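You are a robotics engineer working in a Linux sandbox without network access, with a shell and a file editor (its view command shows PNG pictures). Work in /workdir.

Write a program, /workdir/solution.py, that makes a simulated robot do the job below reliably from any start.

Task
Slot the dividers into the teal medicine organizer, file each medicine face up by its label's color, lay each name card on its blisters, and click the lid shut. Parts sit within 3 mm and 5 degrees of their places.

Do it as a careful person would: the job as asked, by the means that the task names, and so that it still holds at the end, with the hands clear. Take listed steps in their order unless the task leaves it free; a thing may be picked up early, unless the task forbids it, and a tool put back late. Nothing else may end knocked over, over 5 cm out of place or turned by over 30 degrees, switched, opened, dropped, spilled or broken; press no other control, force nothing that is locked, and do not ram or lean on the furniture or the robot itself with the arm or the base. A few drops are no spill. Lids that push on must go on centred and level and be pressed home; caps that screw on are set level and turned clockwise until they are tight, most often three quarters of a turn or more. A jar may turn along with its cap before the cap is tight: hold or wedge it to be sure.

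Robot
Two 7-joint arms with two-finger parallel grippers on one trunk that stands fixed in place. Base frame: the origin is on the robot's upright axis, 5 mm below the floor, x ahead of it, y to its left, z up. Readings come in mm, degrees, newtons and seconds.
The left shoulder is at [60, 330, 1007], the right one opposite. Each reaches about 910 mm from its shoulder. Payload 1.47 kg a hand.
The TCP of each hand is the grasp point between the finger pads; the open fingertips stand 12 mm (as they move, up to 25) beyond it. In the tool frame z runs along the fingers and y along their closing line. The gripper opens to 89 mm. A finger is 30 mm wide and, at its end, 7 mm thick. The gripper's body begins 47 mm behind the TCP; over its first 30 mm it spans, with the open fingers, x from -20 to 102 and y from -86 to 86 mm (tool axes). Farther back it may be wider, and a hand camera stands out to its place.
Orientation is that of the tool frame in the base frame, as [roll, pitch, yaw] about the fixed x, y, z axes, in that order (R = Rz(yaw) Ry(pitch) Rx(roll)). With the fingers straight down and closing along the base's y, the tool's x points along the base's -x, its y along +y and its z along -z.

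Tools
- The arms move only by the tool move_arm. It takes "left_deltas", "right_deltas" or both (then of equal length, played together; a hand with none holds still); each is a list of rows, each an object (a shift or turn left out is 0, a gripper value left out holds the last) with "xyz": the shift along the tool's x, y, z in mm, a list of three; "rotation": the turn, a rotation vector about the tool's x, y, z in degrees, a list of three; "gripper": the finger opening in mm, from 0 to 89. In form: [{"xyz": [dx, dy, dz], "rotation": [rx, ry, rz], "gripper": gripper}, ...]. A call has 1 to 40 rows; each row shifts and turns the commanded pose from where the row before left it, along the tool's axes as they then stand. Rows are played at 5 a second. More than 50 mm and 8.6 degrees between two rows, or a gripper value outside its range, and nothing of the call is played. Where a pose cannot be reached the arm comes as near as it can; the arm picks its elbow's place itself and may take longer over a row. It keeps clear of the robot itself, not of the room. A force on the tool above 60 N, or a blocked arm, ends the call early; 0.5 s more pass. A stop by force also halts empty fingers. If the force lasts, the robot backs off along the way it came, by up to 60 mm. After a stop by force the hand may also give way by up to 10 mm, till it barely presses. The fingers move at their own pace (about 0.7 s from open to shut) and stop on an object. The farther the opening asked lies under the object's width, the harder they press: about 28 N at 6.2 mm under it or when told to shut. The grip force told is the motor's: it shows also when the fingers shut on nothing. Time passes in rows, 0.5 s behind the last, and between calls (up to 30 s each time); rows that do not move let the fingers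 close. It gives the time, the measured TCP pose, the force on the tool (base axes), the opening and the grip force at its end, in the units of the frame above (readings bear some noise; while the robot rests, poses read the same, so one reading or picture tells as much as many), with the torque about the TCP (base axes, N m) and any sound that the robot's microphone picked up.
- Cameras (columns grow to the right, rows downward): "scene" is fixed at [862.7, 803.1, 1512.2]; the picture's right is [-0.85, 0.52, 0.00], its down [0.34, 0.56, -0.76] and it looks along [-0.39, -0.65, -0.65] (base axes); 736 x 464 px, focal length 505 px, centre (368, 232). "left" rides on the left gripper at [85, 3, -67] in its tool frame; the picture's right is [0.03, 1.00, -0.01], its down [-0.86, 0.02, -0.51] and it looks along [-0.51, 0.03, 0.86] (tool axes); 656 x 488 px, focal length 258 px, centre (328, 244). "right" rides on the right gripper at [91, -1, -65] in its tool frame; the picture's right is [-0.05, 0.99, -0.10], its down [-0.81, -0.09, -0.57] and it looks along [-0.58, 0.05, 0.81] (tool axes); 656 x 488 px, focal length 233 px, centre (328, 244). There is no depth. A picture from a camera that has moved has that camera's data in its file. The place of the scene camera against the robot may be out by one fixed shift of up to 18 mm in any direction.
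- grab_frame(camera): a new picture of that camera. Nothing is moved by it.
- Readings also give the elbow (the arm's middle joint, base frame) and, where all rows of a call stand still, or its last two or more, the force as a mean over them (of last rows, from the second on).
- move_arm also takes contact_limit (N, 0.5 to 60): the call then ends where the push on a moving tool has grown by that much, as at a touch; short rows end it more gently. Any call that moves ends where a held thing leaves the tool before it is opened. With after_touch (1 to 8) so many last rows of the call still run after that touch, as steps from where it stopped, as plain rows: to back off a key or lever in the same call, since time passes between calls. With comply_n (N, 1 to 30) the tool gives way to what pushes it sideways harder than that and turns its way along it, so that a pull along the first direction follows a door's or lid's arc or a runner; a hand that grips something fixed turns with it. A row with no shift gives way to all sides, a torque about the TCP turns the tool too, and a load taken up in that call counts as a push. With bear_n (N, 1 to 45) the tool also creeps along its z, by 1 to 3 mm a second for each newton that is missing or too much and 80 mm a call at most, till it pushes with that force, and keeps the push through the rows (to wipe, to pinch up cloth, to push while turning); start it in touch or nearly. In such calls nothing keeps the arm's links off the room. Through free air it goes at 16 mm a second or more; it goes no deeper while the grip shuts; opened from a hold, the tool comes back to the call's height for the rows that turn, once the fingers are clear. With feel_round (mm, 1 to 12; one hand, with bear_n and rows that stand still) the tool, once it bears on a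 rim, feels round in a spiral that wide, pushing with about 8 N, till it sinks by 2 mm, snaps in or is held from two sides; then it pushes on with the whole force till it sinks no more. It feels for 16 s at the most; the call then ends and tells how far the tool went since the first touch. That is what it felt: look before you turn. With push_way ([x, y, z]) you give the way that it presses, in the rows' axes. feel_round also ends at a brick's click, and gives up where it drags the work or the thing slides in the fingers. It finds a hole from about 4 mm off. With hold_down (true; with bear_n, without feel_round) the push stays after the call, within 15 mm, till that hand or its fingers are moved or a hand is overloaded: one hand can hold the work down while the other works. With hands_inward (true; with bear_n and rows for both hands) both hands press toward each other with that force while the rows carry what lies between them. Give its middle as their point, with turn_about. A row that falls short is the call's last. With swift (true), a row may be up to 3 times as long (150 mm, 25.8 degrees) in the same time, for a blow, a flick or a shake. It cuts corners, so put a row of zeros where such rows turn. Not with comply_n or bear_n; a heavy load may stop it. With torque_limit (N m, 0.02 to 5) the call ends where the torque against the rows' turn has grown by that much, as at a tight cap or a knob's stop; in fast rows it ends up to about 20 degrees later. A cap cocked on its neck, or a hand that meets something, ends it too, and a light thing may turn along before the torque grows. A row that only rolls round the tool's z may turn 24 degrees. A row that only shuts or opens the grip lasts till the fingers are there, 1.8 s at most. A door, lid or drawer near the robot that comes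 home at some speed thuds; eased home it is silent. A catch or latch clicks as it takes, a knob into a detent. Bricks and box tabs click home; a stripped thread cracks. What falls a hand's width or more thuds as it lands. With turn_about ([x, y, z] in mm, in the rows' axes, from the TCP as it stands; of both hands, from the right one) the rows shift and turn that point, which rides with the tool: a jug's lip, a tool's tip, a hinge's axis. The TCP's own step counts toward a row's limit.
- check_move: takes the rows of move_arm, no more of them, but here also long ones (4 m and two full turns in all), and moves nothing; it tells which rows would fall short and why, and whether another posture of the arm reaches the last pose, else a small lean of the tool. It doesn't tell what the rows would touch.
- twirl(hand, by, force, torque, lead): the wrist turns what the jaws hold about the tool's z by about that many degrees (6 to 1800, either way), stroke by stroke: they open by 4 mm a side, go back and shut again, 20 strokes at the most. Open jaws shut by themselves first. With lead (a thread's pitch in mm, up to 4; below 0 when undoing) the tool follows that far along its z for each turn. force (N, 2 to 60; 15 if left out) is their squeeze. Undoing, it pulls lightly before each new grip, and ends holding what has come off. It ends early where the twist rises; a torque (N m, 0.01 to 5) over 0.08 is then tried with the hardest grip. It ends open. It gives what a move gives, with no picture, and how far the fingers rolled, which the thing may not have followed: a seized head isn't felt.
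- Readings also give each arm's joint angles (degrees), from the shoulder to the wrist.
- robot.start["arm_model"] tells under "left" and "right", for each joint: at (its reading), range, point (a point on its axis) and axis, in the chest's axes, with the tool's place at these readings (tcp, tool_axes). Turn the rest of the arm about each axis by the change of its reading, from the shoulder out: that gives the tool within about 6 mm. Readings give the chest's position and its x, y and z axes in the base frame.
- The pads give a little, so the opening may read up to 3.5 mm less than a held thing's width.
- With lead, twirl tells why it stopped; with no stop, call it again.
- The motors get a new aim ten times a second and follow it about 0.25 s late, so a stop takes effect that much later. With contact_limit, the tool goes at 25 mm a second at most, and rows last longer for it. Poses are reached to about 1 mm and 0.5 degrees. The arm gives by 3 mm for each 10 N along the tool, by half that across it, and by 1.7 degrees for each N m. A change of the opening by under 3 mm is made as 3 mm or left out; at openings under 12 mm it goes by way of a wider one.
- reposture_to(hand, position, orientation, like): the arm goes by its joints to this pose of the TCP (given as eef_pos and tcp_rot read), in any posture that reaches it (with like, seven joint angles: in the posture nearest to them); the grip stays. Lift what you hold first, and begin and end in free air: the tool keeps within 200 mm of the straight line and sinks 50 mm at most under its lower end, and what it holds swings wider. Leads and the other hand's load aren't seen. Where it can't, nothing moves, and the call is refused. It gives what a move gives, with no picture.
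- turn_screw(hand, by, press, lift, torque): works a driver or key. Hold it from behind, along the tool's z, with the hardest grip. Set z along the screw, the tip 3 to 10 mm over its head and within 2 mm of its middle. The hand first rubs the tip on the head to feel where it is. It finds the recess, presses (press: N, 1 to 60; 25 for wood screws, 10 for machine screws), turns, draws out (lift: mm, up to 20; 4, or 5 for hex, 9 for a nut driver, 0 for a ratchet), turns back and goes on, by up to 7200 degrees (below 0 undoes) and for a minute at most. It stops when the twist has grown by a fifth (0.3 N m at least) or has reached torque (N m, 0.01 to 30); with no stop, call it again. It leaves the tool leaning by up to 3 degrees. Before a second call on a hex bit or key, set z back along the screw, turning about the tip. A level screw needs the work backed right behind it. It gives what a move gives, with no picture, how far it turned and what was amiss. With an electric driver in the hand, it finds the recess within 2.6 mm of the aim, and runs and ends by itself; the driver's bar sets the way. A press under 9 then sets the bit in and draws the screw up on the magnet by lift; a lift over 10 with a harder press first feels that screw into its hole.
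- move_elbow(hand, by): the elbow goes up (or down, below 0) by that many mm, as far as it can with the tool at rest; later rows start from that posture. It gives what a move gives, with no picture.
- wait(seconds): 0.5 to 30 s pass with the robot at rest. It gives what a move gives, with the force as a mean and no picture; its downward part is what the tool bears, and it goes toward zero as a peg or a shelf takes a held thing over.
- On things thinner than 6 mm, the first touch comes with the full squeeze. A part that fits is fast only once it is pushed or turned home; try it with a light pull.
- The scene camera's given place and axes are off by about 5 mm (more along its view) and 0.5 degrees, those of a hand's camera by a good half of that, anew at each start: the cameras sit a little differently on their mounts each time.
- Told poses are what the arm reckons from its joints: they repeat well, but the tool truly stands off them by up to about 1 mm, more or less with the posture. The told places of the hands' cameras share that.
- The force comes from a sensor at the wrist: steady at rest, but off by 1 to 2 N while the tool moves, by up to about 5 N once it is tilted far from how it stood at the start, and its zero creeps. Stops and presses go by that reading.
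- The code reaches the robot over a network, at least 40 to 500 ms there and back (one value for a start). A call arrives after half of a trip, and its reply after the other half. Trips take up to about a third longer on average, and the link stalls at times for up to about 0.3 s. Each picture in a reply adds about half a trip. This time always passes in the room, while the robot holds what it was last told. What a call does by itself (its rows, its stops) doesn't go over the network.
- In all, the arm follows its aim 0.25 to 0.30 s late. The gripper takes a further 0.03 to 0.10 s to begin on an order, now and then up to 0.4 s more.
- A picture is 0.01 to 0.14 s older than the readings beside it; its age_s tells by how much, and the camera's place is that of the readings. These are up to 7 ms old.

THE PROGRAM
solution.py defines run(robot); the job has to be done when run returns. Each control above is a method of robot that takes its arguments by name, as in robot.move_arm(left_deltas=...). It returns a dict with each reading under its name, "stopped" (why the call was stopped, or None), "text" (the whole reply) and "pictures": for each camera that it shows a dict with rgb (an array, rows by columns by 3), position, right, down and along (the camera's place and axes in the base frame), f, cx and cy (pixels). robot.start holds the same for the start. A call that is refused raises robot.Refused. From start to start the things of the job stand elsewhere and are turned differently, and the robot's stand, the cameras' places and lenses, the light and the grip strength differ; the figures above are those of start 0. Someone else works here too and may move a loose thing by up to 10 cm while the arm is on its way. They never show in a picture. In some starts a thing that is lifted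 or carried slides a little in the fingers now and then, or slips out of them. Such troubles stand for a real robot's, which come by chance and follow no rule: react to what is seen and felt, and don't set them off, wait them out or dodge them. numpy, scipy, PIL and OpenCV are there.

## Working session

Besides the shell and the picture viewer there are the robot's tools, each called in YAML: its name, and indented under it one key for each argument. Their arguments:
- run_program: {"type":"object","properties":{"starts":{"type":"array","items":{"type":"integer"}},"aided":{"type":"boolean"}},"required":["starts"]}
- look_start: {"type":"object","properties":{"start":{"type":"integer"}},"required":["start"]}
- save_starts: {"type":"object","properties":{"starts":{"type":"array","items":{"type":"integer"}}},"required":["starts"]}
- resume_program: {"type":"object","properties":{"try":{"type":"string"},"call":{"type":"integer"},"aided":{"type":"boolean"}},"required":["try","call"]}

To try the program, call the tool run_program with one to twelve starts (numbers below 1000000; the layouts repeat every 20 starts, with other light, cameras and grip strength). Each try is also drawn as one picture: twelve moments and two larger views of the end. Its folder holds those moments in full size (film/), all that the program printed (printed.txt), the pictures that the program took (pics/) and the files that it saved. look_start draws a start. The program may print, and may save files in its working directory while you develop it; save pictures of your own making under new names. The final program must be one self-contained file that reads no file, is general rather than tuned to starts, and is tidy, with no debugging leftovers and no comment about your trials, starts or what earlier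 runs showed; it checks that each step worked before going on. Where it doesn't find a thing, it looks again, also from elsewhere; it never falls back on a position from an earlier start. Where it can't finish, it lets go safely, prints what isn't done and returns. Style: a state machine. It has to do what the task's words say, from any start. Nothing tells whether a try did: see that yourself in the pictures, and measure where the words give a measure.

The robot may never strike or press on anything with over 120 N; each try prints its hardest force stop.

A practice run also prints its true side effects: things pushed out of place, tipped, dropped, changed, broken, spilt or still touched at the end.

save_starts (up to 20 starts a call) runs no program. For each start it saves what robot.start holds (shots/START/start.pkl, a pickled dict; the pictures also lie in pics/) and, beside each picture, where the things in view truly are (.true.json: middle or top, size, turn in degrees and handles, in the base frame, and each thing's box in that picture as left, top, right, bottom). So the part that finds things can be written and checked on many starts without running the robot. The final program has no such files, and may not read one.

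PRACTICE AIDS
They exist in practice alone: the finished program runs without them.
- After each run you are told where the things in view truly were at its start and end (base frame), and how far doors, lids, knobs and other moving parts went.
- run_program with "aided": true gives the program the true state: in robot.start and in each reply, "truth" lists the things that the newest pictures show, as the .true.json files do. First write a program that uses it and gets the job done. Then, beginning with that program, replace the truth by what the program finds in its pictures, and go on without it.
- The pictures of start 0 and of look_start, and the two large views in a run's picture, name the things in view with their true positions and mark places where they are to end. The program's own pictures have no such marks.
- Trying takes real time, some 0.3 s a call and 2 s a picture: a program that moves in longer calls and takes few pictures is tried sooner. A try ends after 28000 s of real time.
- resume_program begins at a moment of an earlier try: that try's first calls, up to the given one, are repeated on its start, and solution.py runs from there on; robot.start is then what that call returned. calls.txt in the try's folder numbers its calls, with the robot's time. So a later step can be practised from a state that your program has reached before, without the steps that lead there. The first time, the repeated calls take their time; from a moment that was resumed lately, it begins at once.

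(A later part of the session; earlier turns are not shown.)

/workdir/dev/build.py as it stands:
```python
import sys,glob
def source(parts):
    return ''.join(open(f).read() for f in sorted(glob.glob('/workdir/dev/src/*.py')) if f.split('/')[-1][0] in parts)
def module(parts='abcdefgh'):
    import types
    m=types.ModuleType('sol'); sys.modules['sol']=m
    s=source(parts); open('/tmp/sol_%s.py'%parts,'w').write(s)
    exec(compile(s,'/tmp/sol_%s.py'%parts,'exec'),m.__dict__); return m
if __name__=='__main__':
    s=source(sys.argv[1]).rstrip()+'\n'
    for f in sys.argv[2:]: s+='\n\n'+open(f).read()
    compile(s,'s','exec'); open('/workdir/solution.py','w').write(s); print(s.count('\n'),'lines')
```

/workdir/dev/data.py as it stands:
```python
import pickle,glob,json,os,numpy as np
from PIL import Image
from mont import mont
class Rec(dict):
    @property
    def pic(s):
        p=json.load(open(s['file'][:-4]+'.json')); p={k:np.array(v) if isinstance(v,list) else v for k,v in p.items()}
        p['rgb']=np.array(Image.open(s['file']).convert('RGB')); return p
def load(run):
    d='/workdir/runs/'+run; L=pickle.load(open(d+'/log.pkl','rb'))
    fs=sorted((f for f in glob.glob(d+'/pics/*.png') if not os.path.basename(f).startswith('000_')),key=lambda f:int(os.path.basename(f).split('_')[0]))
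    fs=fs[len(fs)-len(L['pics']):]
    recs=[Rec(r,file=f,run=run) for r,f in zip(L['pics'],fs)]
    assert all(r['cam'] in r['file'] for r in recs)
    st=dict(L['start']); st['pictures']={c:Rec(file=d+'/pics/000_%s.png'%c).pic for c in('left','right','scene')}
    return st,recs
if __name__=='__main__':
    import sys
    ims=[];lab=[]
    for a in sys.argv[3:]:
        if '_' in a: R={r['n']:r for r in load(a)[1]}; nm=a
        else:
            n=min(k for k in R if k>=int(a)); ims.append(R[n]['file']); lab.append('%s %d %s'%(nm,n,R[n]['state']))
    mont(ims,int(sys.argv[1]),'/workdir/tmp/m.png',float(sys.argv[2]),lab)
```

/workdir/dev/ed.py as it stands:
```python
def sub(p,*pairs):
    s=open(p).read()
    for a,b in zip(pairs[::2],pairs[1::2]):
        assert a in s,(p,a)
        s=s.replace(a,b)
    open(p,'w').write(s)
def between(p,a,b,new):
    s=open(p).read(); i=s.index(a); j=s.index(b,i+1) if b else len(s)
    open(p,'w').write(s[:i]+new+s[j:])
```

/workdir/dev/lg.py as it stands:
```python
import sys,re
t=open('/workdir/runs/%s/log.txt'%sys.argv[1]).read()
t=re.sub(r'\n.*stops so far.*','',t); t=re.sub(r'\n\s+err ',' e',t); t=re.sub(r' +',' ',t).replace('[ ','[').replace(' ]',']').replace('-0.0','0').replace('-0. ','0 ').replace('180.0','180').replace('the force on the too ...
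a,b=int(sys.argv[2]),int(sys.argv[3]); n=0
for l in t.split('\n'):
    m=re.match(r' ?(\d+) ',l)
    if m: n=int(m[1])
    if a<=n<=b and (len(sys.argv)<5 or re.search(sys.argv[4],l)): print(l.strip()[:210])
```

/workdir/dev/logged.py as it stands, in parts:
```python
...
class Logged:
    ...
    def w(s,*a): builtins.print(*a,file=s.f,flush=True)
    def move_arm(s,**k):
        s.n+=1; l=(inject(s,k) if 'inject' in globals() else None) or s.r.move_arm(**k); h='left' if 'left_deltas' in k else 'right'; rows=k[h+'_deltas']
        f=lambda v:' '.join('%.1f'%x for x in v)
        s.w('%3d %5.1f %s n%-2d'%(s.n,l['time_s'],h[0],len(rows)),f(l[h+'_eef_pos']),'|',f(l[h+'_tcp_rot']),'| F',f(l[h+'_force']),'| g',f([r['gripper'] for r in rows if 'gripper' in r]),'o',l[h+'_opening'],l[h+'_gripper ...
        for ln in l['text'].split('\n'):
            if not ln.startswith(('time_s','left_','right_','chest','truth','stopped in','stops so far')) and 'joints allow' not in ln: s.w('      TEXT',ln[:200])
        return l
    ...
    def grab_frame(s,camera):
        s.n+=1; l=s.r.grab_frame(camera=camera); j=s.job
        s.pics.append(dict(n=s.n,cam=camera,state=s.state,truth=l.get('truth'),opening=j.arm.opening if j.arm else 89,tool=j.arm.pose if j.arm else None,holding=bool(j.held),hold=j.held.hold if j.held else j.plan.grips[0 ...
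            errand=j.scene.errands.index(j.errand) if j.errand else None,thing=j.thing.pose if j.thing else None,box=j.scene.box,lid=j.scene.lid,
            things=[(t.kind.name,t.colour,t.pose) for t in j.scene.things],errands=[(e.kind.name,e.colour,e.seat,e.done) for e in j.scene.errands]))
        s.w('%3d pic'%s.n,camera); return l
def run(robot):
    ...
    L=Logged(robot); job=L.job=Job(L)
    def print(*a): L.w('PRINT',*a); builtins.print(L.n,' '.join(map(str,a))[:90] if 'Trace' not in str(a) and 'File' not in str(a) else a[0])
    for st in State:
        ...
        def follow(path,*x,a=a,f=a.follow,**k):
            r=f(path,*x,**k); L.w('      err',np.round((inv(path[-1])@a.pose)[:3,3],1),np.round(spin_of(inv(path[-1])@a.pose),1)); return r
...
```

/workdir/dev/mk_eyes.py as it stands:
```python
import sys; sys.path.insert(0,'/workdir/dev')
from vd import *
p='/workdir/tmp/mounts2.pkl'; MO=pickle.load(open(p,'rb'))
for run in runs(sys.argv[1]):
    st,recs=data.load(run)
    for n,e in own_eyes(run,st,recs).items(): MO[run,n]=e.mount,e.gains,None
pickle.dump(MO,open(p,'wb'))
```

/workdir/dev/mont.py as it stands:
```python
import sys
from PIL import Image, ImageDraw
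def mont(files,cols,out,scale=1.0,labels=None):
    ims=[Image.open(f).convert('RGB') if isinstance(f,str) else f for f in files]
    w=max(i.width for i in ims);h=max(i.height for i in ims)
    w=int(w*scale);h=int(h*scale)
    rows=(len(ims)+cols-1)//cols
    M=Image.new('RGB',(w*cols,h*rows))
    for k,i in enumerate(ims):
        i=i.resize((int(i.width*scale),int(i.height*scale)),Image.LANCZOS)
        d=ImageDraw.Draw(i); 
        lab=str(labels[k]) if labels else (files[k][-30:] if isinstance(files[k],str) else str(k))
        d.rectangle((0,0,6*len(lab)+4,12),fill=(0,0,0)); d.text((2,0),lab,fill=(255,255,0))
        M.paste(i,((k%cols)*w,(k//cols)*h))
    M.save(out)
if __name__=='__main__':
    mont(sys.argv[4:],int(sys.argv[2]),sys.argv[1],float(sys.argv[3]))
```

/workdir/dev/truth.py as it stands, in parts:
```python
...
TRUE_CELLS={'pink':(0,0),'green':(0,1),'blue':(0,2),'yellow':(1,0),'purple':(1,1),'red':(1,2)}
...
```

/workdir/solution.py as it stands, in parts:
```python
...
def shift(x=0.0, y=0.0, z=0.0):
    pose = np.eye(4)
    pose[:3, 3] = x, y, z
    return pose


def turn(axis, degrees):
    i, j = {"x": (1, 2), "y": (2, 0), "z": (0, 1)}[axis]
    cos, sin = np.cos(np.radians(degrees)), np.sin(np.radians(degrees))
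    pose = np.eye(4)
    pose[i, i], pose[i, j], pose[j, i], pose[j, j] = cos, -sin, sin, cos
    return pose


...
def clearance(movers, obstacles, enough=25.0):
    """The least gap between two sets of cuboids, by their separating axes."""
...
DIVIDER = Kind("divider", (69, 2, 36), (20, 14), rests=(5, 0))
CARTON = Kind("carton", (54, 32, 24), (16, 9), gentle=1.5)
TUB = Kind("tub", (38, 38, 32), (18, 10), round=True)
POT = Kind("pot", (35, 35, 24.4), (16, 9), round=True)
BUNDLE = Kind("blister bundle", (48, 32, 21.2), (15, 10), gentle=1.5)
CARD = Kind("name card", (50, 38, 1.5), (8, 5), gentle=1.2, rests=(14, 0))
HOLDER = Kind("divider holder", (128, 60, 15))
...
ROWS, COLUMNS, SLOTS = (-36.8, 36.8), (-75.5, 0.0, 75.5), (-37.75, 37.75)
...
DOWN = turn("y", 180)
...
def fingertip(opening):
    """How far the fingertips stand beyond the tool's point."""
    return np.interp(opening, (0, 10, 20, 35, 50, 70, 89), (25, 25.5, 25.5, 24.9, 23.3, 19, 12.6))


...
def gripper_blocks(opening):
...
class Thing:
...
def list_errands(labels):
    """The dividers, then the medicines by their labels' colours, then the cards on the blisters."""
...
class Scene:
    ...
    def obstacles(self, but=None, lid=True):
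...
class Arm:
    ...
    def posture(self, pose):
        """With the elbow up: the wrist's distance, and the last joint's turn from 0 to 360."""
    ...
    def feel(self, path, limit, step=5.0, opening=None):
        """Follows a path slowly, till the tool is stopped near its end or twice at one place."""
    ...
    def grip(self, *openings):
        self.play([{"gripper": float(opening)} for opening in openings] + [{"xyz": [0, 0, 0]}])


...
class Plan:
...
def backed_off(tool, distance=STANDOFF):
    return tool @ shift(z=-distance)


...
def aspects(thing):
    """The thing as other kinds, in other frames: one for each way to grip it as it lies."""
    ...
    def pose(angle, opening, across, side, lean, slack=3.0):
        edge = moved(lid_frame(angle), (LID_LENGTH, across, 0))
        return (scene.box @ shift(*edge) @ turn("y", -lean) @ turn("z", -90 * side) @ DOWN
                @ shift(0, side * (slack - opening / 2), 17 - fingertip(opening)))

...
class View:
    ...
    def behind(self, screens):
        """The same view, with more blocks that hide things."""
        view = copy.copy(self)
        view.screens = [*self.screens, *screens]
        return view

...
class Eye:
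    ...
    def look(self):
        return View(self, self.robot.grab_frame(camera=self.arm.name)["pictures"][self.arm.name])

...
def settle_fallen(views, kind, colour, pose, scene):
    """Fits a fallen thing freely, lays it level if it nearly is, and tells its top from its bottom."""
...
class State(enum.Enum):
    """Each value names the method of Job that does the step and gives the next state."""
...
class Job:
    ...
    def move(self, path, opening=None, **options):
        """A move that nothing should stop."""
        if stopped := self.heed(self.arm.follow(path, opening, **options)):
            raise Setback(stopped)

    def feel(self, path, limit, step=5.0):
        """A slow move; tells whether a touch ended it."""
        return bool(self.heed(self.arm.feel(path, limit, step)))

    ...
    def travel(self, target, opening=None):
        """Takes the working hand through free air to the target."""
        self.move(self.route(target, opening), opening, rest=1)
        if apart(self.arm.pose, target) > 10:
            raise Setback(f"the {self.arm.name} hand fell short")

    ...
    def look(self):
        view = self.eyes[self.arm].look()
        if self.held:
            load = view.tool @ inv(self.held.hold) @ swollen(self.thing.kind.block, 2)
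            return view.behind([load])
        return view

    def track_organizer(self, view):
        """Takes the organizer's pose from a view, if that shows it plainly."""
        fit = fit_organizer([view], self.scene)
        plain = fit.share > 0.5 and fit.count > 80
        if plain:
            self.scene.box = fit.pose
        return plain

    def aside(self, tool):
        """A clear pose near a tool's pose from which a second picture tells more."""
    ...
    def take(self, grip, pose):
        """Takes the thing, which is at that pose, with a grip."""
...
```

```bash
cd /workdir && python3 dev/lg.py 012_start103 63 122 | grep -v "pic \|^-- search" | cut -c1-200 | awk 'NR<16 || NR>31'
```

```text
63 135.4 r n5 489.7 75.0 966.3 | -179.8 -0.1 73.3 | F 0.3 -0.3 0.3 | g 89.0 o 88.8 0.1 el 1254 j2 24 j3 -8 tw 148 e[0.5 -0.2 -0.6] [0.2 0.1 -0.]
-- approach white divider cost 76 lean 5
65 169.9 r n18 416.1 139.3 932.7 | 179.9 -5.0 -45.9 | F 0.2 -0.4 0.0 | g 54.0 o 54.1 0.0 el 1246 j2 27 j3 -24 tw 275 e[0.3 0.1 0.8] [-0.1 0. -0.1]
67 171.4 r n3 483.8 141.7 909.2 | -179.6 -5.2 -46.1 | F 0.4 0.1 0.3 | g 54.0 o 54.1 0.1 el 1209 j2 38 j3 -25 tw 269 e[0.8 -0.3 -0.7] [0.4 0.2 0.1]
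-- grasp
69 174.8 r n12 485.4 139.5 854.2 | 179.8 -5.1 -46.1 | F 0.3 -0.4 -0.1 | g o 54.1 0.0 el 1196 j2 41 j3 -24 tw 268 cont=4 e[-0.5 0.6 0.4] [-0.2 0.1 0.1]
70 177.1 r n8 487.2 139.4 843.7 | 179.9 -5.0 -46.1 | F -0.2 -0.7 0.9 | g o 54.1 0.0 el 1193 j2 42 j3 -24 tw 268 cont=3 STOP row 8 (right hand): force; the commanded pose now lies on the row's line, as
71 178.3 r n3 487.4 139.3 843.6 | 180 -4.9 -46.0 | F 0.2 -0.4 0.8 | g o 54.1 0.0 el 1193 j2 42 j3 -23 tw 268 cont=3 STOP row 3 (right hand): force; the commanded pose now lies on the row's line, as fa
72 179.3 r n2 487.4 139.2 845.5 | 180 -4.9 -46.1 | F 1.0 -0.4 0.3 | g 39.0 o 39.2 0.3 el 1194 j2 42 j3 -23 tw 268 e[0.2 0.1 0.5] [0 0 0.1]
73 180.6 r n2 487.5 139.7 847.6 | -179.9 -4.8 -46.1 | F 0.6 -0.2 3.0 | g 34.0 o 33.9 0.1 el 1194 j2 42 j3 -23 tw 268
74 181.8 r n2 486.7 139.3 845.7 | -179.9 -4.8 -46.1 | F 0.2 -0.3 -0.1 | g 54.0 o 54.1 0.2 el 1194 j2 42 j3 -23 tw 268
PRINT grasp: the fingers missed the white divider
-- let_go
75 185.1 r n13 483.9 142.9 907.8 | -179.9 -4.8 -46.1 | F 0.4 -0.6 0.1 | g o 54.1 0.0 el 1208 j2 38 j3 -24 tw 269 cont=12 e[0.7 -0.6 -0.3] [0 0 0.]
76 190.7 r n25 469.5 182.7 965.0 | -180 -0.1 121.6 | F 0.2 -0.4 0.1 | g 89.0 o 88.8 0.0 el 1196 j2 40 j3 6 tw 112 e[0.3 -0.5 0.7] [0. 0.1 -0.2]
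102 266.3 r n16 480.6 78.4 934.2 | -180 5.0 139.7 | F 0.4 -0.6 0.5 | g 54.0 o 54.1 0.0 el 1253 j2 24 j3 14 tw 92 e[-0.4 0.6 -1.] [0. 0. 0.2]
104 267.7 r n3 477.8 145.4 907.6 | 179.8 5.0 140.1 | F 0.2 -0.4 0.0 | g 54.0 o 54.1 0.1 el 1215 j2 36 j3 14 tw 97 e[0.1 0.1 0.5] [-0.2 0. -0.2]
-- grasp
106 270.9 r n11 481.5 141.5 854.6 | 179.8 5.0 139.6 | F 0.3 -0.1 0.2 | g o 54.1 0.1 el 1204 j2 38 j3 14 tw 99 cont=4 e[-0.3 -0.7 -0.2] [-0.2 0 0.1]
107 273.3 r n9 482.9 141.7 843.6 | -179.7 4.8 139.6 | F 0.0 -0.6 0.7 | g o 54.1 0.1 el 1199 j2 40 j3 14 tw 99 cont=3 STOP row 9 (right hand): force; the commanded pose now lies on the row's line, as f
108 274.6 r n3 482.9 141.7 843.5 | -179.9 5.0 139.6 | F -0.2 -1.1 1.1 | g o 54.1 0.1 el 1199 j2 40 j3 14 tw 99 cont=3 STOP row 3 (right hand): force; the commanded pose now lies on the row's line, as 
109 275.6 r n2 482.2 141.7 846.0 | -179.7 4.9 139.6 | F 0.9 0.1 0.3 | g 39.0 o 40.3 3.6 el 1200 j2 40 j3 14 tw 99 e[0.3 -0.5 -0.2] [0.2 0.1 -0.]
110 277.5 r n2 482.7 142.1 846.6 | -179.3 5.0 140.0 | F 1.1 0.0 1.3 | g 34.0 o 37.1 8.1 el 1199 j2 40 j3 14 tw 98
111 278.9 r n4 477.8 145.2 907.4 | -179.8 5.1 139.9 | F 0.2 -0.9 -0.2 | g o 33.9 0.0 el 1214 j2 36 j3 15 tw 98 e[0.4 -1.5 0.9] [-0.5 -0.1 0.1]
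-- hand_over
112 283.8 r n21 437.8 -25.1 961.3 | -135.0 -24.9 -0.1 | F 0.3 -0.5 0.1 | g o 33.9 0.0 el 1304 j2 -12 j3 6 tw 132 e[0.4 -0.3 -0.2] [0 0 0.1]
113 291.6 l n36 459.2 50.1 1020.0 | -136.8 28.3 175.8 | F -0.9 0.2 -0.1 | g 18.0 o 17.6 0.0 el 1276 j2 -30 j3 51 tw 314 e[0.4 -0.4 0.6] [0. 0.1 -0.]
114 294.5 l n11 475.6 12.5 985.6 | -136.8 28.3 175.8 | F -1.1 0.2 0.1 | g o 17.6 0.1 el 1291 j2 -20 j3 64 tw 311 cont=4 e[0. 0.1 0.1] [0. 0.1 -0.]
115 295.5 l n2 477.6 7.3 980.8 | -136.9 28.3 175.7 | F -0.7 -0.1 -0.2 | g o 17.6 0.1 el 1293 j2 -18 j3 66 tw 310 cont=3 e[0.2 0. -0.5] [0 0.2 0.1]
116 296.8 l n2 477.6 7.4 980.6 | -136.8 28.3 175.7 | F -1.0 0.1 -0.2 | g 0.0 o 0.0 23.0 el 1293 j2 -17 j3 66 tw 310
117 298.0 l n2 477.6 7.4 980.6 | -136.9 28.3 175.7 | F -1.2 0.3 -0.1 | g 18.0 o 17.9 0.1 el 1293 j2 -17 j3 66 tw 310
PRINT hand_over: the fingers missed the white divider
-- let_go
118 301.3 l n13 459.4 50.9 1019.7 | -136.9 28.4 175.9 | F -0.9 -0.2 -0.3 | g o 17.9 0.1 el 1276 j2 -30 j3 51 tw 314 cont=12 e[0.3 0.2 0.7] [-0.1 -0.2 -0.1]
119 304.5 l n13 300.0 539.7 1075.0 | -179.9 0.2 161.3 | F 0.4 0.0 -0.1 | g o 17.9 0.1 el 1283 j2 -32 j3 12 tw 293 e[0 -0.3 0.4] [0.1 -0.2 -0.1]
120 309.4 r n21 478.5 145.1 907.9 | -179.9 5.0 139.5 | F 0.6 -0.5 -0.1 | g o 33.9 0.0 el 1213 j2 36 j3 18 tw 99 e[-0.2 0.1 0.3] [0.1 0. 0.2]
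121 312.6 r n13 482.9 141.5 846.9 | 179.6 5.1 139.9 | F 0.8 -0.4 0.2 | g o 33.9 0.1 el 1202 j2 39 j3 15 tw 99 cont=4 e[-0.6 0.2 -0.5] [-0.4 -0.1 -0.2]
122 313.9 r n2 482.8 141.5 846.8 | 179.6 5.2 139.9 | F 0.4 -0.3 0.2 | g 39.0 o 38.7 0.1 el 1202 j2 39 j3 15 tw 99
```

```bash
cd /workdir && python3 dev/data.py 2 1 012_start103 66 68 103 105 && cat dev/x_pinch.py | head -50; python3 - <<'EOF'
import pickle
L=pickle.load(open('/workdir/runs/012_start103/log.pkl','rb'))
for p in L['pics']:
    if p['n'] in(68,105,140,180) or p['state']=='approach' and p['truth']:
        print(p['n'],[ (t['centre'],t['yaw'],t['tilt'],t['foot_top_z']) for t in p['truth'] if t['name']=='white divider' and t['tilt']>10 or t['name']=='teal medicine organizer'], p['thing'][:3,3].round(1))
EOF
```

```text
import types
def run(robot):
    st=dict(robot.start); print([k for k in st if not k.startswith(('left','right'))])
    st['arm_model']={'left':{'point':[[60,330,0]]},'right':{'point':[[60,-330,0]]}}
    rb=types.SimpleNamespace(start=st,move_arm=robot.move_arm)
    L,R=Arm(rb,'left'),Arm(rb,'right')
    def rep(tag,a,want=None,pic=False):
        r=a.reply; s=''
        if pic:
            g=robot.grab_frame(camera=a.name); s=[(t['centre'],t['tilt']) for t in g['truth'] if t['name']=='white divider' and abs(t['centre'][2]-848)>2]
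        print(tag,a.name[0],np.round(a.pose[:3,3],1),r[a.name+'_force'],a.opening,a.squeeze,(r['stopped'] or '')[20:60],'' if want is None else 'err %.1f %.1f'%(apart(want,a.pose),norm(spin_of(inv(want)@a.pose))),s)
    def go(a,t,o=None):
        e=a.stance,a.stance_of(t); a.follow([a.pose_at(s) for s in np.linspace(*e,14)[1:]],o,rest=1)
    P=level(480.3,-16.3,827,14.2)@turn('x',-90)
    for w,roll in((36,0),(69,90)):
        holds_=[turn('x',90)@turn('z',roll+f)@DOWN@shift(z=1-fingertip(w)) for f in(0,180)]
        hold=min(holds_,key=lambda h:abs(R.posture(P@h)[1]-150)); t=P@hold
        go(R,backed_off(t),w+8); rep('over',R,backed_off(t))
        g=fingertip(w)-fingertip(w+8)
        R.follow([backed_off(t,15)],step=8); R.follow([backed_off(t,-3-g)],step=2,contact_limit=3); rep('touch',R,t)
        R.play([{'xyz':[0,0,-g],'gripper':w-2},{'xyz':[0,0,0]},{'xyz':[0,0,0]}]); rep('grip',R,t)
        R.follow([backed_off(t,5),backed_off(t,40)],step=10); rep('lift',R,pic=True)
        if w==36:
            R.follow([t],step=3,contact_limit=3); R.grip(w+6); R.follow([backed_off(t)])
    hb=shift(0,0,18-20+25)@DOWN
    best=np.inf,
    for yaw,tilt,f in itertools.product(range(0,360,15),(-45,),(0,180)):
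        Q=level(400,0,1000,yaw)@turn('x',tilt); a,b=Q@hold,Q@turn('z',f)@hb
        c=R.strain(a)+L.strain(b)+L.strain(backed_off(b))-a[1,2]*10
        if c<best[0]: best=c,a,b
    _,a,b=best
    go(R,a); rep('present',R,a,True); print(R.reply['right_joint angles'])
    go(L,backed_off(b),20); rep('B off',L,backed_off(b),True)
    L.follow([b],step=5,contact_limit=4); rep('B at',L,b,True); print(L.reply['left_joint angles'])
    robot.grab_frame(camera='scene')
    L.grip(0); rep('B grip',L,b); R.grip(80); rep('A open',R); R.follow([backed_off(R.pose)],step=10); rep('A off',R); rep('B has',L,pic=True)
    t=L.pose_at(np.array([430,200,980,L.stance[3],0,0])); go(L,t); rep('B up',L,t,True)
29 [([493.0, 166.0, 837.0], -80.0, 0, [816.0, 858.0])] [439.6 -34.2 838.5]
31 [([493.0, 166.0, 837.0], -80.0, 0, [816.0, 858.0])] [439.6 -34.2 838.5]
66 [([493.0, 166.0, 837.0], -80.0, 0, [816.0, 858.0]), ([458.0, 169.0, 821.0], -175.0, 90, [820.0, 822.0])] [457.5 168.6 820.7]
68 [([493.0, 166.0, 837.0], -80.0, 0, [816.0, 858.0]), ([458.0, 169.0, 821.0], -175.0, 90, [820.0, 822.0])] [457.5 168.6 820.7]
103 [([487.0, 164.0, 837.0], -79.0, 0, [816.0, 858.0]), ([450.0, 169.0, 821.0], -172.0, 90, [820.0, 822.0])] [449.6 169.1 820.4]
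105 [([487.0, 164.0, 837.0], -79.0, 0, [816.0, 858.0]), ([450.0, 169.0, 821.0], -172.0, 90, [820.0, 822.0])] [449.6 169.1 820.4]
181 [([480.0, 160.0, 837.0], -77.0, 0, [816.0, 858.0]), ([443.0, 167.0, 821.0], -170.0, 90, [820.0, 822.0])] [442.1 167.  820.9]
183 [([480.0, 160.0, 837.0], -77.0, 0, [816.0, 858.0]), ([443.0, 167.0, 821.0], -170.0, 90, [820.0, 822.0])] [442.1 167.  820.9]
218 [([476.0, 158.0, 837.0], -76.0, 0, [816.0, 858.0]), ([438.0, 164.0, 821.0], -169.0, 90, [820.0, 822.0])] [437.7 164.1 820.3]
220 [([476.0, 158.0, 837.0], -76.0, 0, [816.0, 858.0]), ([438.0, 164.0, 821.0], -169.0, 90, [820.0, 822.0])] [437.7 164.1 820.3]
269 [([468.0, 156.0, 837.0], -73.0, 0, [816.0, 858.0]), ([430.0, 160.0, 821.0], -166.0, 90, [820.0, 822.0])] [429.4 160.3 820.5]
271 [([468.0, 156.0, 837.0], -73.0, 0, [816.0, 858.0]), ([430.0, 160.0, 821.0], -166.0, 90, [820.0, 822.0])] [429.4 160.3 820.5]
337 [([463.0, 152.0, 837.0], -73.0, 0, [816.0, 858.0]), ([426.0, 155.0, 821.0], -165.0, 90, [820.0, 822.0])] [425.7 155.3 820.8]
339 [([463.0, 152.0, 837.0], -73.0, 0, [816.0, 858.0]), ([426.0, 155.0, 821.0], -165.0, 90, [820.0, 822.0])] [425.7 155.3 820.8]
374 [([456.0, 152.0, 837.0], -72.0, 0, [816.0, 858.0]), ([418.0, 154.0, 821.0], -165.0, 90, [820.0, 822.0])] [417.4 154.5 820.5]
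376 [([456.0, 152.0, 837.0], -72.0, 0, [816.0, 858.0]), ([418.0, 154.0, 821.0], -165.0, 90, [820.0, 822.0])] [417.4 154.5 820.5]
455 [([448.0, 148.0, 837.0], -69.0, 0, [816.0, 858.0]), ([411.0, 149.0, 821.0], -161.0, 90, [820.0, 822.0])] [410.3 148.8 820.8]
457 [([448.0, 148.0, 837.0], -69.0, 0, [816.0, 858.0]), ([411.0, 149.0, 821.0], -161.0, 90, [820.0, 822.0])] [410.3 148.8 820.8]
521 [([442.0, 145.0, 837.0], -68.0, 0, [816.0, 858.0]), ([406.0, 143.0, 821.0], -160.0, 90, [820.0, 822.0])] [405.7 142.7 820.7]
523 [([442.0, 145.0, 837.0], -68.0, 0, [816.0, 858.0]), ([406.0, 143.0, 821.0], -160.0, 90, [820.0, 822.0])] [405.7 142.7 820.7]
525 [([442.0, 145.0, 837.0], -68.0, 0, [816.0, 858.0]), ([406.0, 143.0, 821.0], -160.0, 90, [820.0, 822.0])] [405.1 143.6 820.7]
527 [([442.0, 145.0, 837.0], -68.0, 0, [816.0, 858.0]), ([406.0, 143.0, 821.0], -160.0, 90, [820.0, 822.0])] [405.1 143.6 820.7]
529 [([442.0, 145.0, 837.0], -68.0, 0, [816.0, 858.0]), ([406.0, 143.0, 821.0], -160.0, 90, [820.0, 822.0])] [405.3 143.7 820.7]
531 [([442.0, 145.0, 837.0], -68.0, 0, [816.0, 858.0]), ([406.0, 143.0, 821.0], -160.0, 90, [820.0, 822.0])] [405.3 143.7 820.7]
566 [([437.0, 142.0, 837.0], -67.0, 0, [816.0, 858.0]), ([399.0, 141.0, 821.0], -160.0, 90, [820.0, 822.0])] [398.2 141.5 820.3]
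568 [([437.0, 142.0, 837.0], -67.0, 0, [816.0, 858.0]), ([399.0, 141.0, 821.0], -160.0, 90, [820.0, 822.0])] [398.2 141.5 820.3]
603 [([431.0, 139.0, 837.0], -65.0, 0, [816.0, 858.0]), ([393.0, 138.0, 821.0], -158.0, 90, [820.0, 822.0])] [392.4 137.8 820.5]
605 [([431.0, 139.0, 837.0], -65.0, 0, [816.0, 858.0]), ([393.0, 138.0, 821.0], -158.0, 90, [820.0, 822.0])] [392.4 137.8 820.5]
639 [([428.0, 136.0, 837.0], -64.0, 0, [816.0, 858.0]), ([391.0, 132.0, 821.0], -157.0, 90, [820.0, 822.0])] [390.3 132.6 820.5]
641 [([428.0, 136.0, 837.0], -64.0, 0, [816.0, 858.0]), ([391.0, 132.0, 821.0], -157.0, 90, [820.0, 822.0])] [390.3 132.6 820.5]
677 [([417.0, 139.0, 837.0], -64.0, 0, [816.0, 858.0]), ([381.0, 139.0, 821.0], -60.0, 90, [820.0, 822.0])] [380.4 139.5 820.8]
679 [([417.0, 139.0, 837.0], -64.0, 0, [816.0, 858.0]), ([381.0, 139.0, 821.0], -60.0, 90, [820.0, 822.0])] [380.4 139.5 820.8]
681 [([417.0, 139.0, 837.0], -64.0, 0, [816.0, 858.0]), ([381.0, 139.0, 821.0], -60.0, 90, [820.0, 822.0])] [379.9 138.6 820.8]
683 [([417.0, 139.0, 837.0], -64.0, 0, [816.0, 858.0]), ([381.0, 139.0, 821.0], -60.0, 90, [820.0, 822.0])] [379.9 138.6 820.8]
685 [([417.0, 139.0, 837.0], -64.0, 0, [816.0, 858.0]), ([381.0, 139.0, 821.0], -60.0, 90, [820.0, 822.0])] [380.1 139.5 820.8]
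687 [([417.0, 139.0, 837.0], -64.0, 0, [816.0, 858.0]), ([381.0, 139.0, 821.0], -60.0, 90, [820.0, 822.0])] [380.1 139.5 820.8]
711 [([418.0, 139.0, 837.0], -64.0, 0, [816.0, 858.0])] [ 435.7 -130.2  838.8]
713 [([418.0, 139.0, 837.0], -64.0, 0, [816.0, 858.0])] [ 435.7 -130.2  838.8]
```

View /workdir/tmp/m.png

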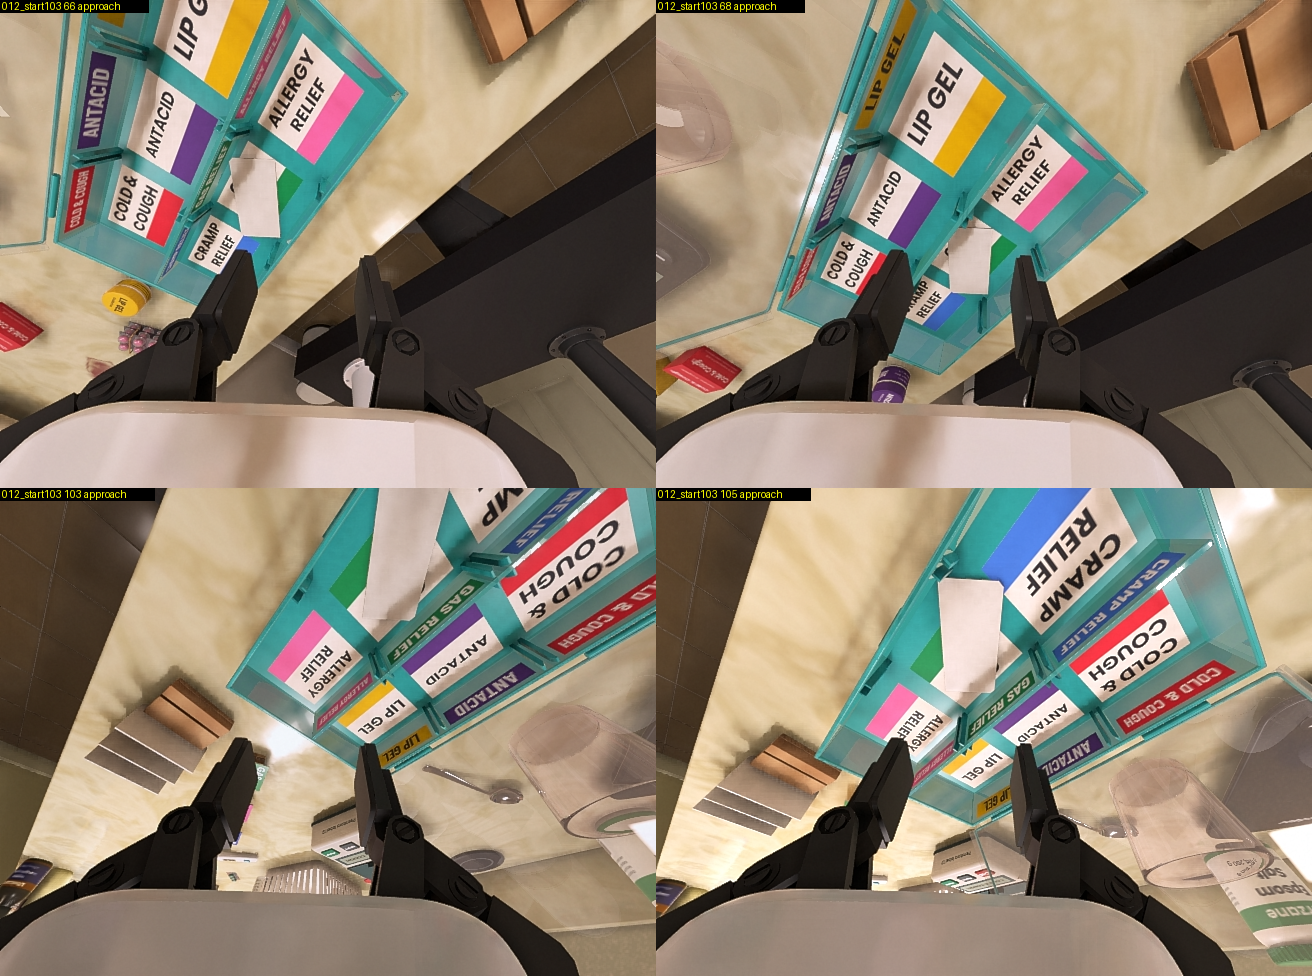

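```bash
cd /workdir && sed -n 60,70p runs/012_start103/calls.txt | cut -c1-150; python3 dev/lg.py 012_start118 108 118 | cut -c1-190; python3 dev/lg.py 012_start118 119 200 | grep -v "pic " | grep -A28 -- '-- approach' | head -40 | cut -c1-170; python3 dev/lg.py 012_start118 1 114 'PRINT|--'
```

```text
60 131.7 s grab_frame
61 133.6 s move_arm
62 133.7 s grab_frame
63 135.4 s move_arm
64 135.5 s grab_frame
65 169.9 s move_arm
66 170.0 s grab_frame
67 171.4 s move_arm
68 171.6 s grab_frame
69 174.8 s move_arm
70 177.1 s move_arm
108 pic left
-- grasp
109 261.6 l n12 439.5 -148.1 837.3 | 179.7 -0.2 85.2 | F -0.2 0.6 0.0 | g o 78.7 0.1 el 1218 j2 35 j3 -5 tw 315 cont=4 e[0.3 0.5 0.4] [-0.3 0.2 0.1]
110 264.0 l n9 438.9 -148.3 826.9 | -180 0.1 85.2 | F 0.1 0.6 0.3 | g o 79.2 0.2 el 1215 j2 36 j3 -5 tw 315 cont=3 STOP row 8 (left hand): force; the commanded pose now lies on the row's lin
111 265.4 l n4 439.1 -148.4 826.9 | -180 0.1 85.2 | F 0.3 0.5 0.2 | g o 79.2 0.5 el 1215 j2 36 j3 -5 tw 315 cont=3 STOP row 3 (left hand): force; the commanded pose now lies on the row's lin
112 267.2 l n2 438.7 -148.5 830.4 | 179.9 0.1 85.5 | F 0.2 0.5 -0.3 | g 72.0 o 71.7 0.0 el 1216 j2 35 j3 -5 tw 315 e[-0.1 -0.4 -0.3] [-0.1 0. -0.3]
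113 268.9 l n2 438.8 -148.6 830.7 | 179.9 0.1 85.5 | F -0.1 0.6 0.4 | g 67.0 o 68.9 17.0 el 1216 j2 35 j3 -5 tw 315
114 270.6 l n4 437.9 -147.6 891.8 | 179.9 0.1 85.5 | F 0.2 0.5 -0.7 | g o 68.9 17.2 el 1232 j2 31 j3 -5 tw 315 e[0.8 -0.9 0.9] [0. 0. -0.]
-- hand_over
115 272.8 l n27 456.3 -100.4 911.8 | 172.0 7.3 42.4 | F 0.2 0.4 -0.6 | g o 66.4 0.1 el 1266 j2 20 j3 3 tw 263 STOP row 7 (left hand): the held thing left the tool; e[62.9 56.6 149.3] [39.4 -
PRINT hand_over: the white divider slipped out of the fingers
-- let_go
116 276.3 l n13 456.9 -88.4 972.8 | 172.0 7.3 42.4 | F 0.1 0.6 -0.6 | g o 66.4 0.1 el 1277 j2 15 j3 3 tw 263 cont=12 e[0.7 0.2 -0.2] [0 0. 0.]
-- search
117 281.6 l n22 526.2 14.2 959.1 | 179.9 0.0 -104.0 | F -0.3 0.5 -0.7 | g 89.0 o 88.5 0.1 el 1268 j2 19 j3 15 tw 114 e[0.6 -0.1 0.4] [-0.1 0. -0.1]
118 pic left
BOX 0.91 513 moved 1.0 E [1.3 -0.5 -1.4] -0.7
-- approach white divider cost 30 lean 0
142 363.6 r n15 299.6 -538.8 1068.2 | 179.9 -0.2 78.6 | F -0.2 0.1 0.3 | g o 88.5 0.1 el 1228 j2 -49 j3 -42 tw 93 e[1. -0.7 1.9] [-0.1 0.2 0.2]
143 368.8 l n22 390.7 -104.5 917.9 | -179.9 0.1 34.7 | F -0.1 0.5 -0.5 | g 79.0 o 78.4 0.1 el 1254 j2 27 j3 55 tw 284 e[-2.3 -0.6 -0.5] [0.1 -0.1 0.3]
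145 370.8 l n3 459.3 -118.6 892.7 | -179.9 0.1 35.1 | F 0.3 0.6 -0.5 | g 79.0 o 78.4 0.0 el 1213 j2 39 j3 49 tw 282 e[0.7 0.3 -0.3] [0.1 -0.1 -0.1]
-- grasp
147 374.7 l n12 458.7 -118.6 837.5 | 179.6 0.0 35.1 | F -0.2 0.2 -0.5 | g o 78.4 0.1 el 1199 j2 42 j3 46 tw 284 cont=4 e[-0.2 -0.1 0.9] [-0.4 0 0.]
148 377.4 l n9 459.2 -119.4 827.1 | 180 0.0 35.2 | F -0.1 0.7 0.1 | g o 78.4 0.2 el 1192 j2 44 j3 46 tw 285 cont=3 STOP row 9 (left hand): force; the commanded pose now l
149 379.0 l n4 458.8 -118.9 827.1 | -179.9 0.0 35.2 | F -0.2 0.8 0.1 | g o 78.4 0.0 el 1193 j2 44 j3 46 tw 285 cont=3 STOP row 4 (left hand): force; the commanded pose no
150 380.2 l n2 459.0 -119.1 829.8 | -179.9 0.0 35.2 | F -0.1 0.4 -0.5 | g 72.0 o 71.7 0.0 el 1194 j2 44 j3 46 tw 284 e[0. 0.3 0.5] [0 0 0.]
151 381.9 l n2 459.1 -119.2 830.3 | 180 0.0 35.2 | F -0.1 0.3 -0.4 | g 67.0 o 69.2 18.6 el 1194 j2 44 j3 46 tw 284
152 383.6 l n4 459.3 -118.8 892.0 | -179.9 0.0 35.2 | F 0.0 0.4 -1.0 | g o 69.2 18.8 el 1214 j2 39 j3 48 tw 282 e[0.4 -0.2 0.3] [0.1 0 -0.]
-- hand_over
153 388.9 l n22 506.4 50.9 972.7 | -146.5 -39.9 -113.0 | F 0.3 0.4 -0.5 | g o 69.2 18.4 el 1147 j2 62 j3 93 tw 144 e[0.3 0.4 -0.5] [0. 0.1 0.]
154 398.1 r n37 486.7 -23.6 1015.2 | 135.1 25.1 -179.8 | F -0.5 -0.5 1.7 | g 18.0 o 17.9 0.0 el 1304 j2 -11 j3 19 tw 323 e[-0.1 -0.5 -0.5] [-0.1 0.1 -0.2]
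155 401.3 r n12 502.4 14.7 980.4 | 135.1 25.2 179.7 | F -0.2 -0.5 1.9 | g o 17.9 0.0 el 1301 j2 -1 j3 22 tw 318 cont=4 e[0.4 -0.3 -0.4] [0.2 -0.3 0.1]
156 402.8 r n3 505.4 21.0 975.2 | 135.1 25.1 -179.8 | F -0.4 -0.3 1.8 | g o 17.9 0.1 el 1299 j2 1 j3 23 tw 318 cont=3 e[-0.2 -0.1 0.3] [-0.1 0.1 -0.2]
157 404.4 r n2 505.1 21.3 975.3 | 134.7 24.8 -179.9 | F -1.4 1.8 3.0 | g 0.0 o 2.0 24.1 el 1299 j2 1 j3 23 tw 318
158 405.9 l n2 506.1 51.0 973.2 | -146.4 -39.4 -113.1 | F -0.1 0.3 -0.3 | g 79.0 o 78.7 0.1 el 1150 j2 62 j3 94 tw 144
159 408.1 l n6 487.7 94.4 1012.3 | -146.4 -39.4 -113.1 | F 0.0 0.4 -0.4 | g o 78.7 0.1 el 1132 j2 67 j3 104 tw 138 e[-0.5 0.1 0.8] [0. 0. -0.]
160 412.2 l n16 300.1 541.0 1068.1 | 179.5 0.0 -30.8 | F -0.1 0.2 -0.6 | g o 78.7 0.1 el 1172 j2 63 j3 134 tw 154 e[-0.5 -0.8 2.] [-0.5 0 0.1]
161 reposture_to {'hand': 'left', 'position': [300.1, 540.1, 1070.1455985546334], 'orientation': None
-- carry
162 424.9 r n40 507.5 3.4 927.5 | 173.7 -6.2 112.3 | F -0.2 -0.3 0.6 | g o 2.0 24.2 el 1277 j2 15 j3 30 tw 107
163 427.8 r n10 508.1 -1.2 917.1 | -179.8 0.0 175.3 | F -0.4 -0.1 0.5 | g o 2.0 24.1 el 1261 j2 23 j3 37 tw 51 e[-0.3 -0.7 -0.2] [0.2 0. 0.1]
BOX 0.95 426 moved 1.0 E [1. 0.3 -1.1] -0.5
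-- place
165 429.6 r n2 508.4 -0.2 904.1 | -179.8 0.0 175.7 | F -0.3 0.0 0.4 | g o 2.0 23.8 el 1258 j2 24 j3 37 tw 52 e[0.4 0.3 0.5] [0.2 0 -0.2]
166 432.6 r n11 509.2 -0.3 855.4 | -180 0.1 175.4 | F -0.1 0.0 1.6 | g o 2.0 24.1 el 1246 j2 28 j3 35 tw 54 cont=7 e[-0.4 0.3 -0.8] [0. -0.1 0.1]
168 434.7 r n2 508.9 -0.6 855.0 | -180 0.1 175.4 | F -0.2 0.0 0.3 | g 14.0 o 14.0 0.1 el 1246 j2 28 j3 35 tw 54
--
-- approach yellow pot cost 5 lean 0
171 442.9 r n20 299.7 -540.6 1068.6 | 179.9 -0.1 78.8 | F -0.4 0.2 0.4 | g o 14.0 0.0 el 1285 j2 -31 j3 1 tw 59 e[-0.8 -0.3 1.1] [-0.1 0.1 0.]
172 447.2 l n17 493.5 289.2 930.4 | -179.9 0.0 -140.4 | F -0.1 0.5 -0.4 | g 53.0 o 52.9 0.0 el 1303 j2 -4 j3 7 tw 44 e[0.7 -0.2 0.] [0.1 0. 0.1]
174 449.1 l n3 491.2 223.1 905.9 | -179.9 0.0 -140.3 | F -0.2 0.3 -0.1 | g 53.0 o 52.9 0.0 el 1301 j2 -1 j3 11 tw 54 e[-0.3 0.4 -0.5] [0.1 0 -0.]
FIT pot 0.62 102 off 281.1 0.0 E [-0.3 -0.6 -1.1] 0.0
-- approach yellow pot cost 5 lean 0
176 452.0 l n3 488.6 290.3 930.2 | 179.8 0.0 -136.0 | F -0.1 0.4 -0.2 | g 53.0 o 52.9 0.0 el 1303 j2 -5 j3 7 tw 49 e[-0.8 0.2 -0.2] [-0.2 0 0.1]
178 453.9 l n3 490.6 221.4 905.0 | 179.9 0.0 -135.9 | F -0.2 0.8 -0.4 | g 53.0 o 52.9 0.1 el 1300 j2 -0 j3 11 tw 58 e[0.7 -0.7 -0.] [-0.1 0. -0.]
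FIT pot 0.63 103 off 281.1 0.0 E [-0.3 -0.6 -1.1] 0.0
-- grasp
-- approach white divider cost 7 lean 0
-- grasp
-- carry
-- place
-- check
-- approach white divider cost 7 lean 0
-- grasp
-- carry
-- place
-- check
-- approach white divider cost 6 lean 0
-- grasp
-- carry
-- place
-- check
-- approach white divider cost 10 lean 0
PRINT approach: the white divider is not where it was
-- search
-- approach white divider cost 30 lean 0
-- grasp
-- hand_over
```

```bash
cd /workdir && python3 dev/mk_eyes.py '012*' && cat > dev/resume.py <<'EOF'
# resume.py RUN CALL STATE [extra.py ..] : builds solution.py that continues RUN after CALL (nothing held)
import sys,subprocess,pickle,base64,os; sys.path.insert(0,'/workdir/dev')
run,n,state=sys.argv[1],int(sys.argv[2]),sys.argv[3]
L=pickle.load(open('/workdir/runs/%s/log.pkl'%run,'rb')); r=next(p for p in L['pics'] if p['n']>n)
MO=pickle.load(open('/workdir/tmp/mounts2.pkl','rb'))
eyes=r.get('eyes') or {h:MO[run,h][:2] for h in('left','right')}
d=base64.b64encode(pickle.dumps(dict(r,eyes=eyes,truth=None))).decode()
open('/workdir/tmp/resume_data.py','w').write('''
import pickle,base64
def RESUME(job):
    r=pickle.loads(base64.b64decode(%r)); K={k.name:k for k in(DIVIDER,CARTON,TUB,POT,BUNDLE,CARD,HOLDER)}; s=job.scene
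    for a,e in job.eyes.items():
        e.mount,e.gains=r['eyes'][a.name]
    job.arm=min(job.arms,key=lambda a:a.pose[2,3])
    s.box,s.lid=r['box'],r['lid']; s.labels={c:(ROWS[i],COLUMNS[k]) for c,(i,k) in TRUE_CELLS.items()}; s.errands=list_errands(s.labels)
    for e,q in zip(s.errands,r['errands']): e.done=e.set_down=q[3]
    s.things=[Thing(K[k],c,p) for k,c,p in r['things']]
    job.locate=lambda:State[%r]
'''%(d,state))
subprocess.run(['python3','/workdir/dev/build.py','abcdefgh','/workdir/dev/truth.py','/workdir/tmp/resume_data.py',*sys.argv[4:],'/workdir/dev/logged.py'])
EOF
python3 - <<'EOF'
import sys; sys.path.insert(0,'/workdir/dev')
from ed import *
D='/workdir/dev/'
sub(D+'logged.py',"    def print(*a): L.w(","    if 'RESUME' in globals(): RESUME(job)\n    def print(*a): L.w(",
"'el %.0f j2 %.0f j3 %.0f tw %.0f'%(l[h+'_elbow'][2],l[h+'_joint angles'][1],l[h+'_joint angles'][2],l[h+'_joint angles'][6]+180)",
"'el %.0f j %.0f %.0f %.0f %.0f tw %.0f'%(l[h+'_elbow'][2],*np.take(l[h+'_joint angles'],[0,1,2,4]),l[h+'_joint angles'][6]+180)",
"s.pics.append(dict(n=s.n,","s.pics.append(dict(eyes={a.name:(e.mount,e.gains) for a,e in j.eyes.items()},n=s.n,")
EOF
cat > dev/x_pinch2.py <<'EOF'
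TRIALS=[ # offset, lean, liftoff, asked-under, margin
 (0,0,.5,2,10),(0,0,.5,1,10),(22,0,.5,2,10),(22,0,1.0,2,10),(0,0,0,2,10),(0,15,.5,2,10),(10,30,.5,2,10),(-22,0,.3,2,10)]
class Job(Job):
    def choose(s):
        sc=s.scene; th=s.thing=[t for t in sc.things if t.fallen][0]; s.errand=sc.errands[0]; arm=s.arm
        for off,lean,lo,under,m in TRIALS:
            for it in range(2):
                asp,fr=[(a,f) for a,f in aspects(th) if a.size[1]==36][0]
                H=[fr@turn('z',a)@shift(off*(1 if a==0 else -1),0,0)@turn('y',lean*(1 if a==0 else -1))@DOWN@shift(15*np.sign(lean)*(1 if a==0 else -1),0,-fingertip(36)) for a in(0,180)]
                hold=min(H,key=lambda h:abs(arm.posture(th.pose@h)[1]-150)); t=th.pose@hold
                if it: break
                V=[]
                for p in s.aside(backed_off(t)),backed_off(t):
                    s.travel(p,36+m); v=s.look(); s.track_organizer(v); V.append(v.behind(sc.obstacles(but=th,lid=False)))
                f=settle_fallen(V,DIVIDER,'white',th.pose,sc)
                if not f: print('lost'); return State.END
                th.pose=f.pose
            gap=clearance(t@gripper_blocks(36+m),sc.obstacles(but=th)); s.travel(backed_off(t))
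            g=fingertip(36)-fingertip(36+m)
            s.feel([backed_off(t,8)],4) or s.feel([backed_off(t,-6-g)],3,2); z0=arm.pose[2,3]; dz=(inv(t)@arm.pose)[2,3]-g
            s.move([backed_off(arm.pose,g+lo)],rest=2); up=(arm.pose[2,3]-z0)/np.cos(np.radians(lean))-g; z1=arm.pose[2,3]
            arm.grip(36-under); a=arm.opening,arm.squeeze,round(arm.pose[2,3]-z1,1); p=arm.pose
            arm.follow([backed_off(p,5),backed_off(p,25)],step=10); b=arm.opening,arm.squeeze
            arm.follow([p],step=3,contact_limit=3); arm.follow([backed_off(arm.pose,.5)]); arm.grip(36+6); arm.follow([backed_off(p)])
            print((off,lean,lo,under),'gap %.1f dz %.1f up %.1f'%(gap,dz,up),*a,'|',*b)
        return State.END
EOF
python3 dev/resume.py 012_start103 64 CHOOSE dev/x_pinch2.py
```

```text
1948 lines
```

resume_program:
  try: "012_start103"
  call: 64
  aided: true

```text
start 103: the program crashed; ended at 136 s after 0 calls; force stops 0; side effects: none; picture: runs/013_start103/film.png
truly, at the start (base frame, mm): teal medicine organizer middle [493.0, 166.0, 837.0], turned -80.0 degrees; white divider middle [440.0, -35.0, 839.0], turned 88.0 degrees; white divider middle [439.0, -67.0, 839.0], turned 88.0 degrees; white divider middle [437.0, -99.0, 839.0], turned 88.0 degrees; white divider middle [436.0, -130.0, 839.0], turned 88.0 degrees; cold and cough carton middle [569.0, 515.0, 828.0], turned -24.0 degrees; antacid tub middle [399.0, 364.0, 832.0], turned 107.0 degrees; lip gel pot middle [486.0, 353.0, 828.0], turned 97.0 degrees; blue blister bundle middle [354.0, 464.0, 827.0], turned 91.0 degrees; cramp relief card middle [605.0, -210.0, 831.0], turned -62.0 degrees; green blister bundle middle [413.0, 502.0, 827.0], turned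 74.0 degrees; gas relief card middle [524.0, -59.0, 831.0], turned -62.0 degrees; pink blister bundle middle [443.0, 419.0, 827.0], turned 22.0 degrees; allergy relief card middle [564.0, -134.0, 831.0], turned -62.0 degrees; teal medicine organizer lid middle [612.0, 188.0, 928.0], turned to 122.0 degrees (shut 0.0, open 122.0); divider holder middle [438.0, -83.0, 824.0], turned -92.0 degrees
truly, at the end (base frame, mm): teal medicine organizer middle [493.0, 166.0, 837.0], turned -80.0 degrees; white divider middle [458.0, 169.0, 821.0], turned -175.0 degrees; white divider middle [439.0, -67.0, 839.0], turned 88.0 degrees; white divider middle [437.0, -99.0, 839.0], turned 88.0 degrees; white divider middle [436.0, -130.0, 839.0], turned 88.0 degrees; cold and cough carton middle [569.0, 515.0, 828.0], turned -24.0 degrees; antacid tub middle [399.0, 364.0, 832.0], turned 107.0 degrees; lip gel pot middle [486.0, 353.0, 828.0], turned 97.0 degrees; blue blister bundle middle [354.0, 464.0, 827.0], turned 91.0 degrees; cramp relief card middle [605.0, -210.0, 831.0], turned -62.0 degrees; green blister bundle middle [413.0, 502.0, 827.0], turned 74.0 degrees; gas relief card middle [524.0, -59.0, 831.0], turned -62.0 degrees; pink blister bundle middle [443.0, 419.0, 827.0], turned 22.0 degrees; allergy relief card middle [564.0, -134.0, 831.0], turned -62.0 degrees; teal medicine organizer lid middle [612.0, 188.0, 928.0], turned to 122.0 degrees (shut 0.0, open 122.0); divider holder middle [438.0, -83.0, 824.0], turned -92.0 degrees
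truly, parts that move: teal medicine organizer lid turns from 0 (shut) to 122 (open) degrees: 122 at the start, 122 to 122 on the way, 122 at the end; scale tare button slides from 0 (shut) to 2 (open) mm: -0 at the start, -0 to -0 on the way, -0 at the end; print key slides from 0 (shut) to 2 (open) mm: -0 at the start, -0 to -0 on the way, -0 at the end; printer power key slides from 0 (shut) to 2 (open) mm: -0 at the start, -0 to -0 on the way, -0 at the end; next name key slides from 0 (shut) to 2 (open) mm: -0 at the start, -0 to -0 on the way, -0 at the end
Traceback (most recent call last):
  File "solution.py", line 1913, in run
    L=Logged(robot); job=L.job=Job(L)
                               ~~~^^^
  File "solution.py", line 1345, in __init__
    self.eyes = {arm: Eye(robot, arm) for arm in self.arms}
                      ~~~^^^^^^^^^^^^
  File "solution.py", line 955, in __init__
    picture = robot.start["pictures"][arm.name]
              ~~~~~~~~~~~~~~~~~~~~~~~^^^^^^^^^^
KeyError: 'left'
```

```bash
cd /workdir && python3 - <<'EOF'
import sys; sys.path.insert(0,'/workdir/dev')
from ed import *
sub('/workdir/dev/logged.py',"    L=Logged(robot); job=L.job=Job(L)","""    if 'RESUME' in globals(): robot.start['pictures']={c:robot.grab_frame(camera=c)['pictures'][c] for c in('left','right')}
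    L=Logged(robot); job=L.job=Job(L)""")
EOF
python3 dev/resume.py 012_start103 64 CHOOSE dev/x_pinch2.py
```

```text
1949 lines
```

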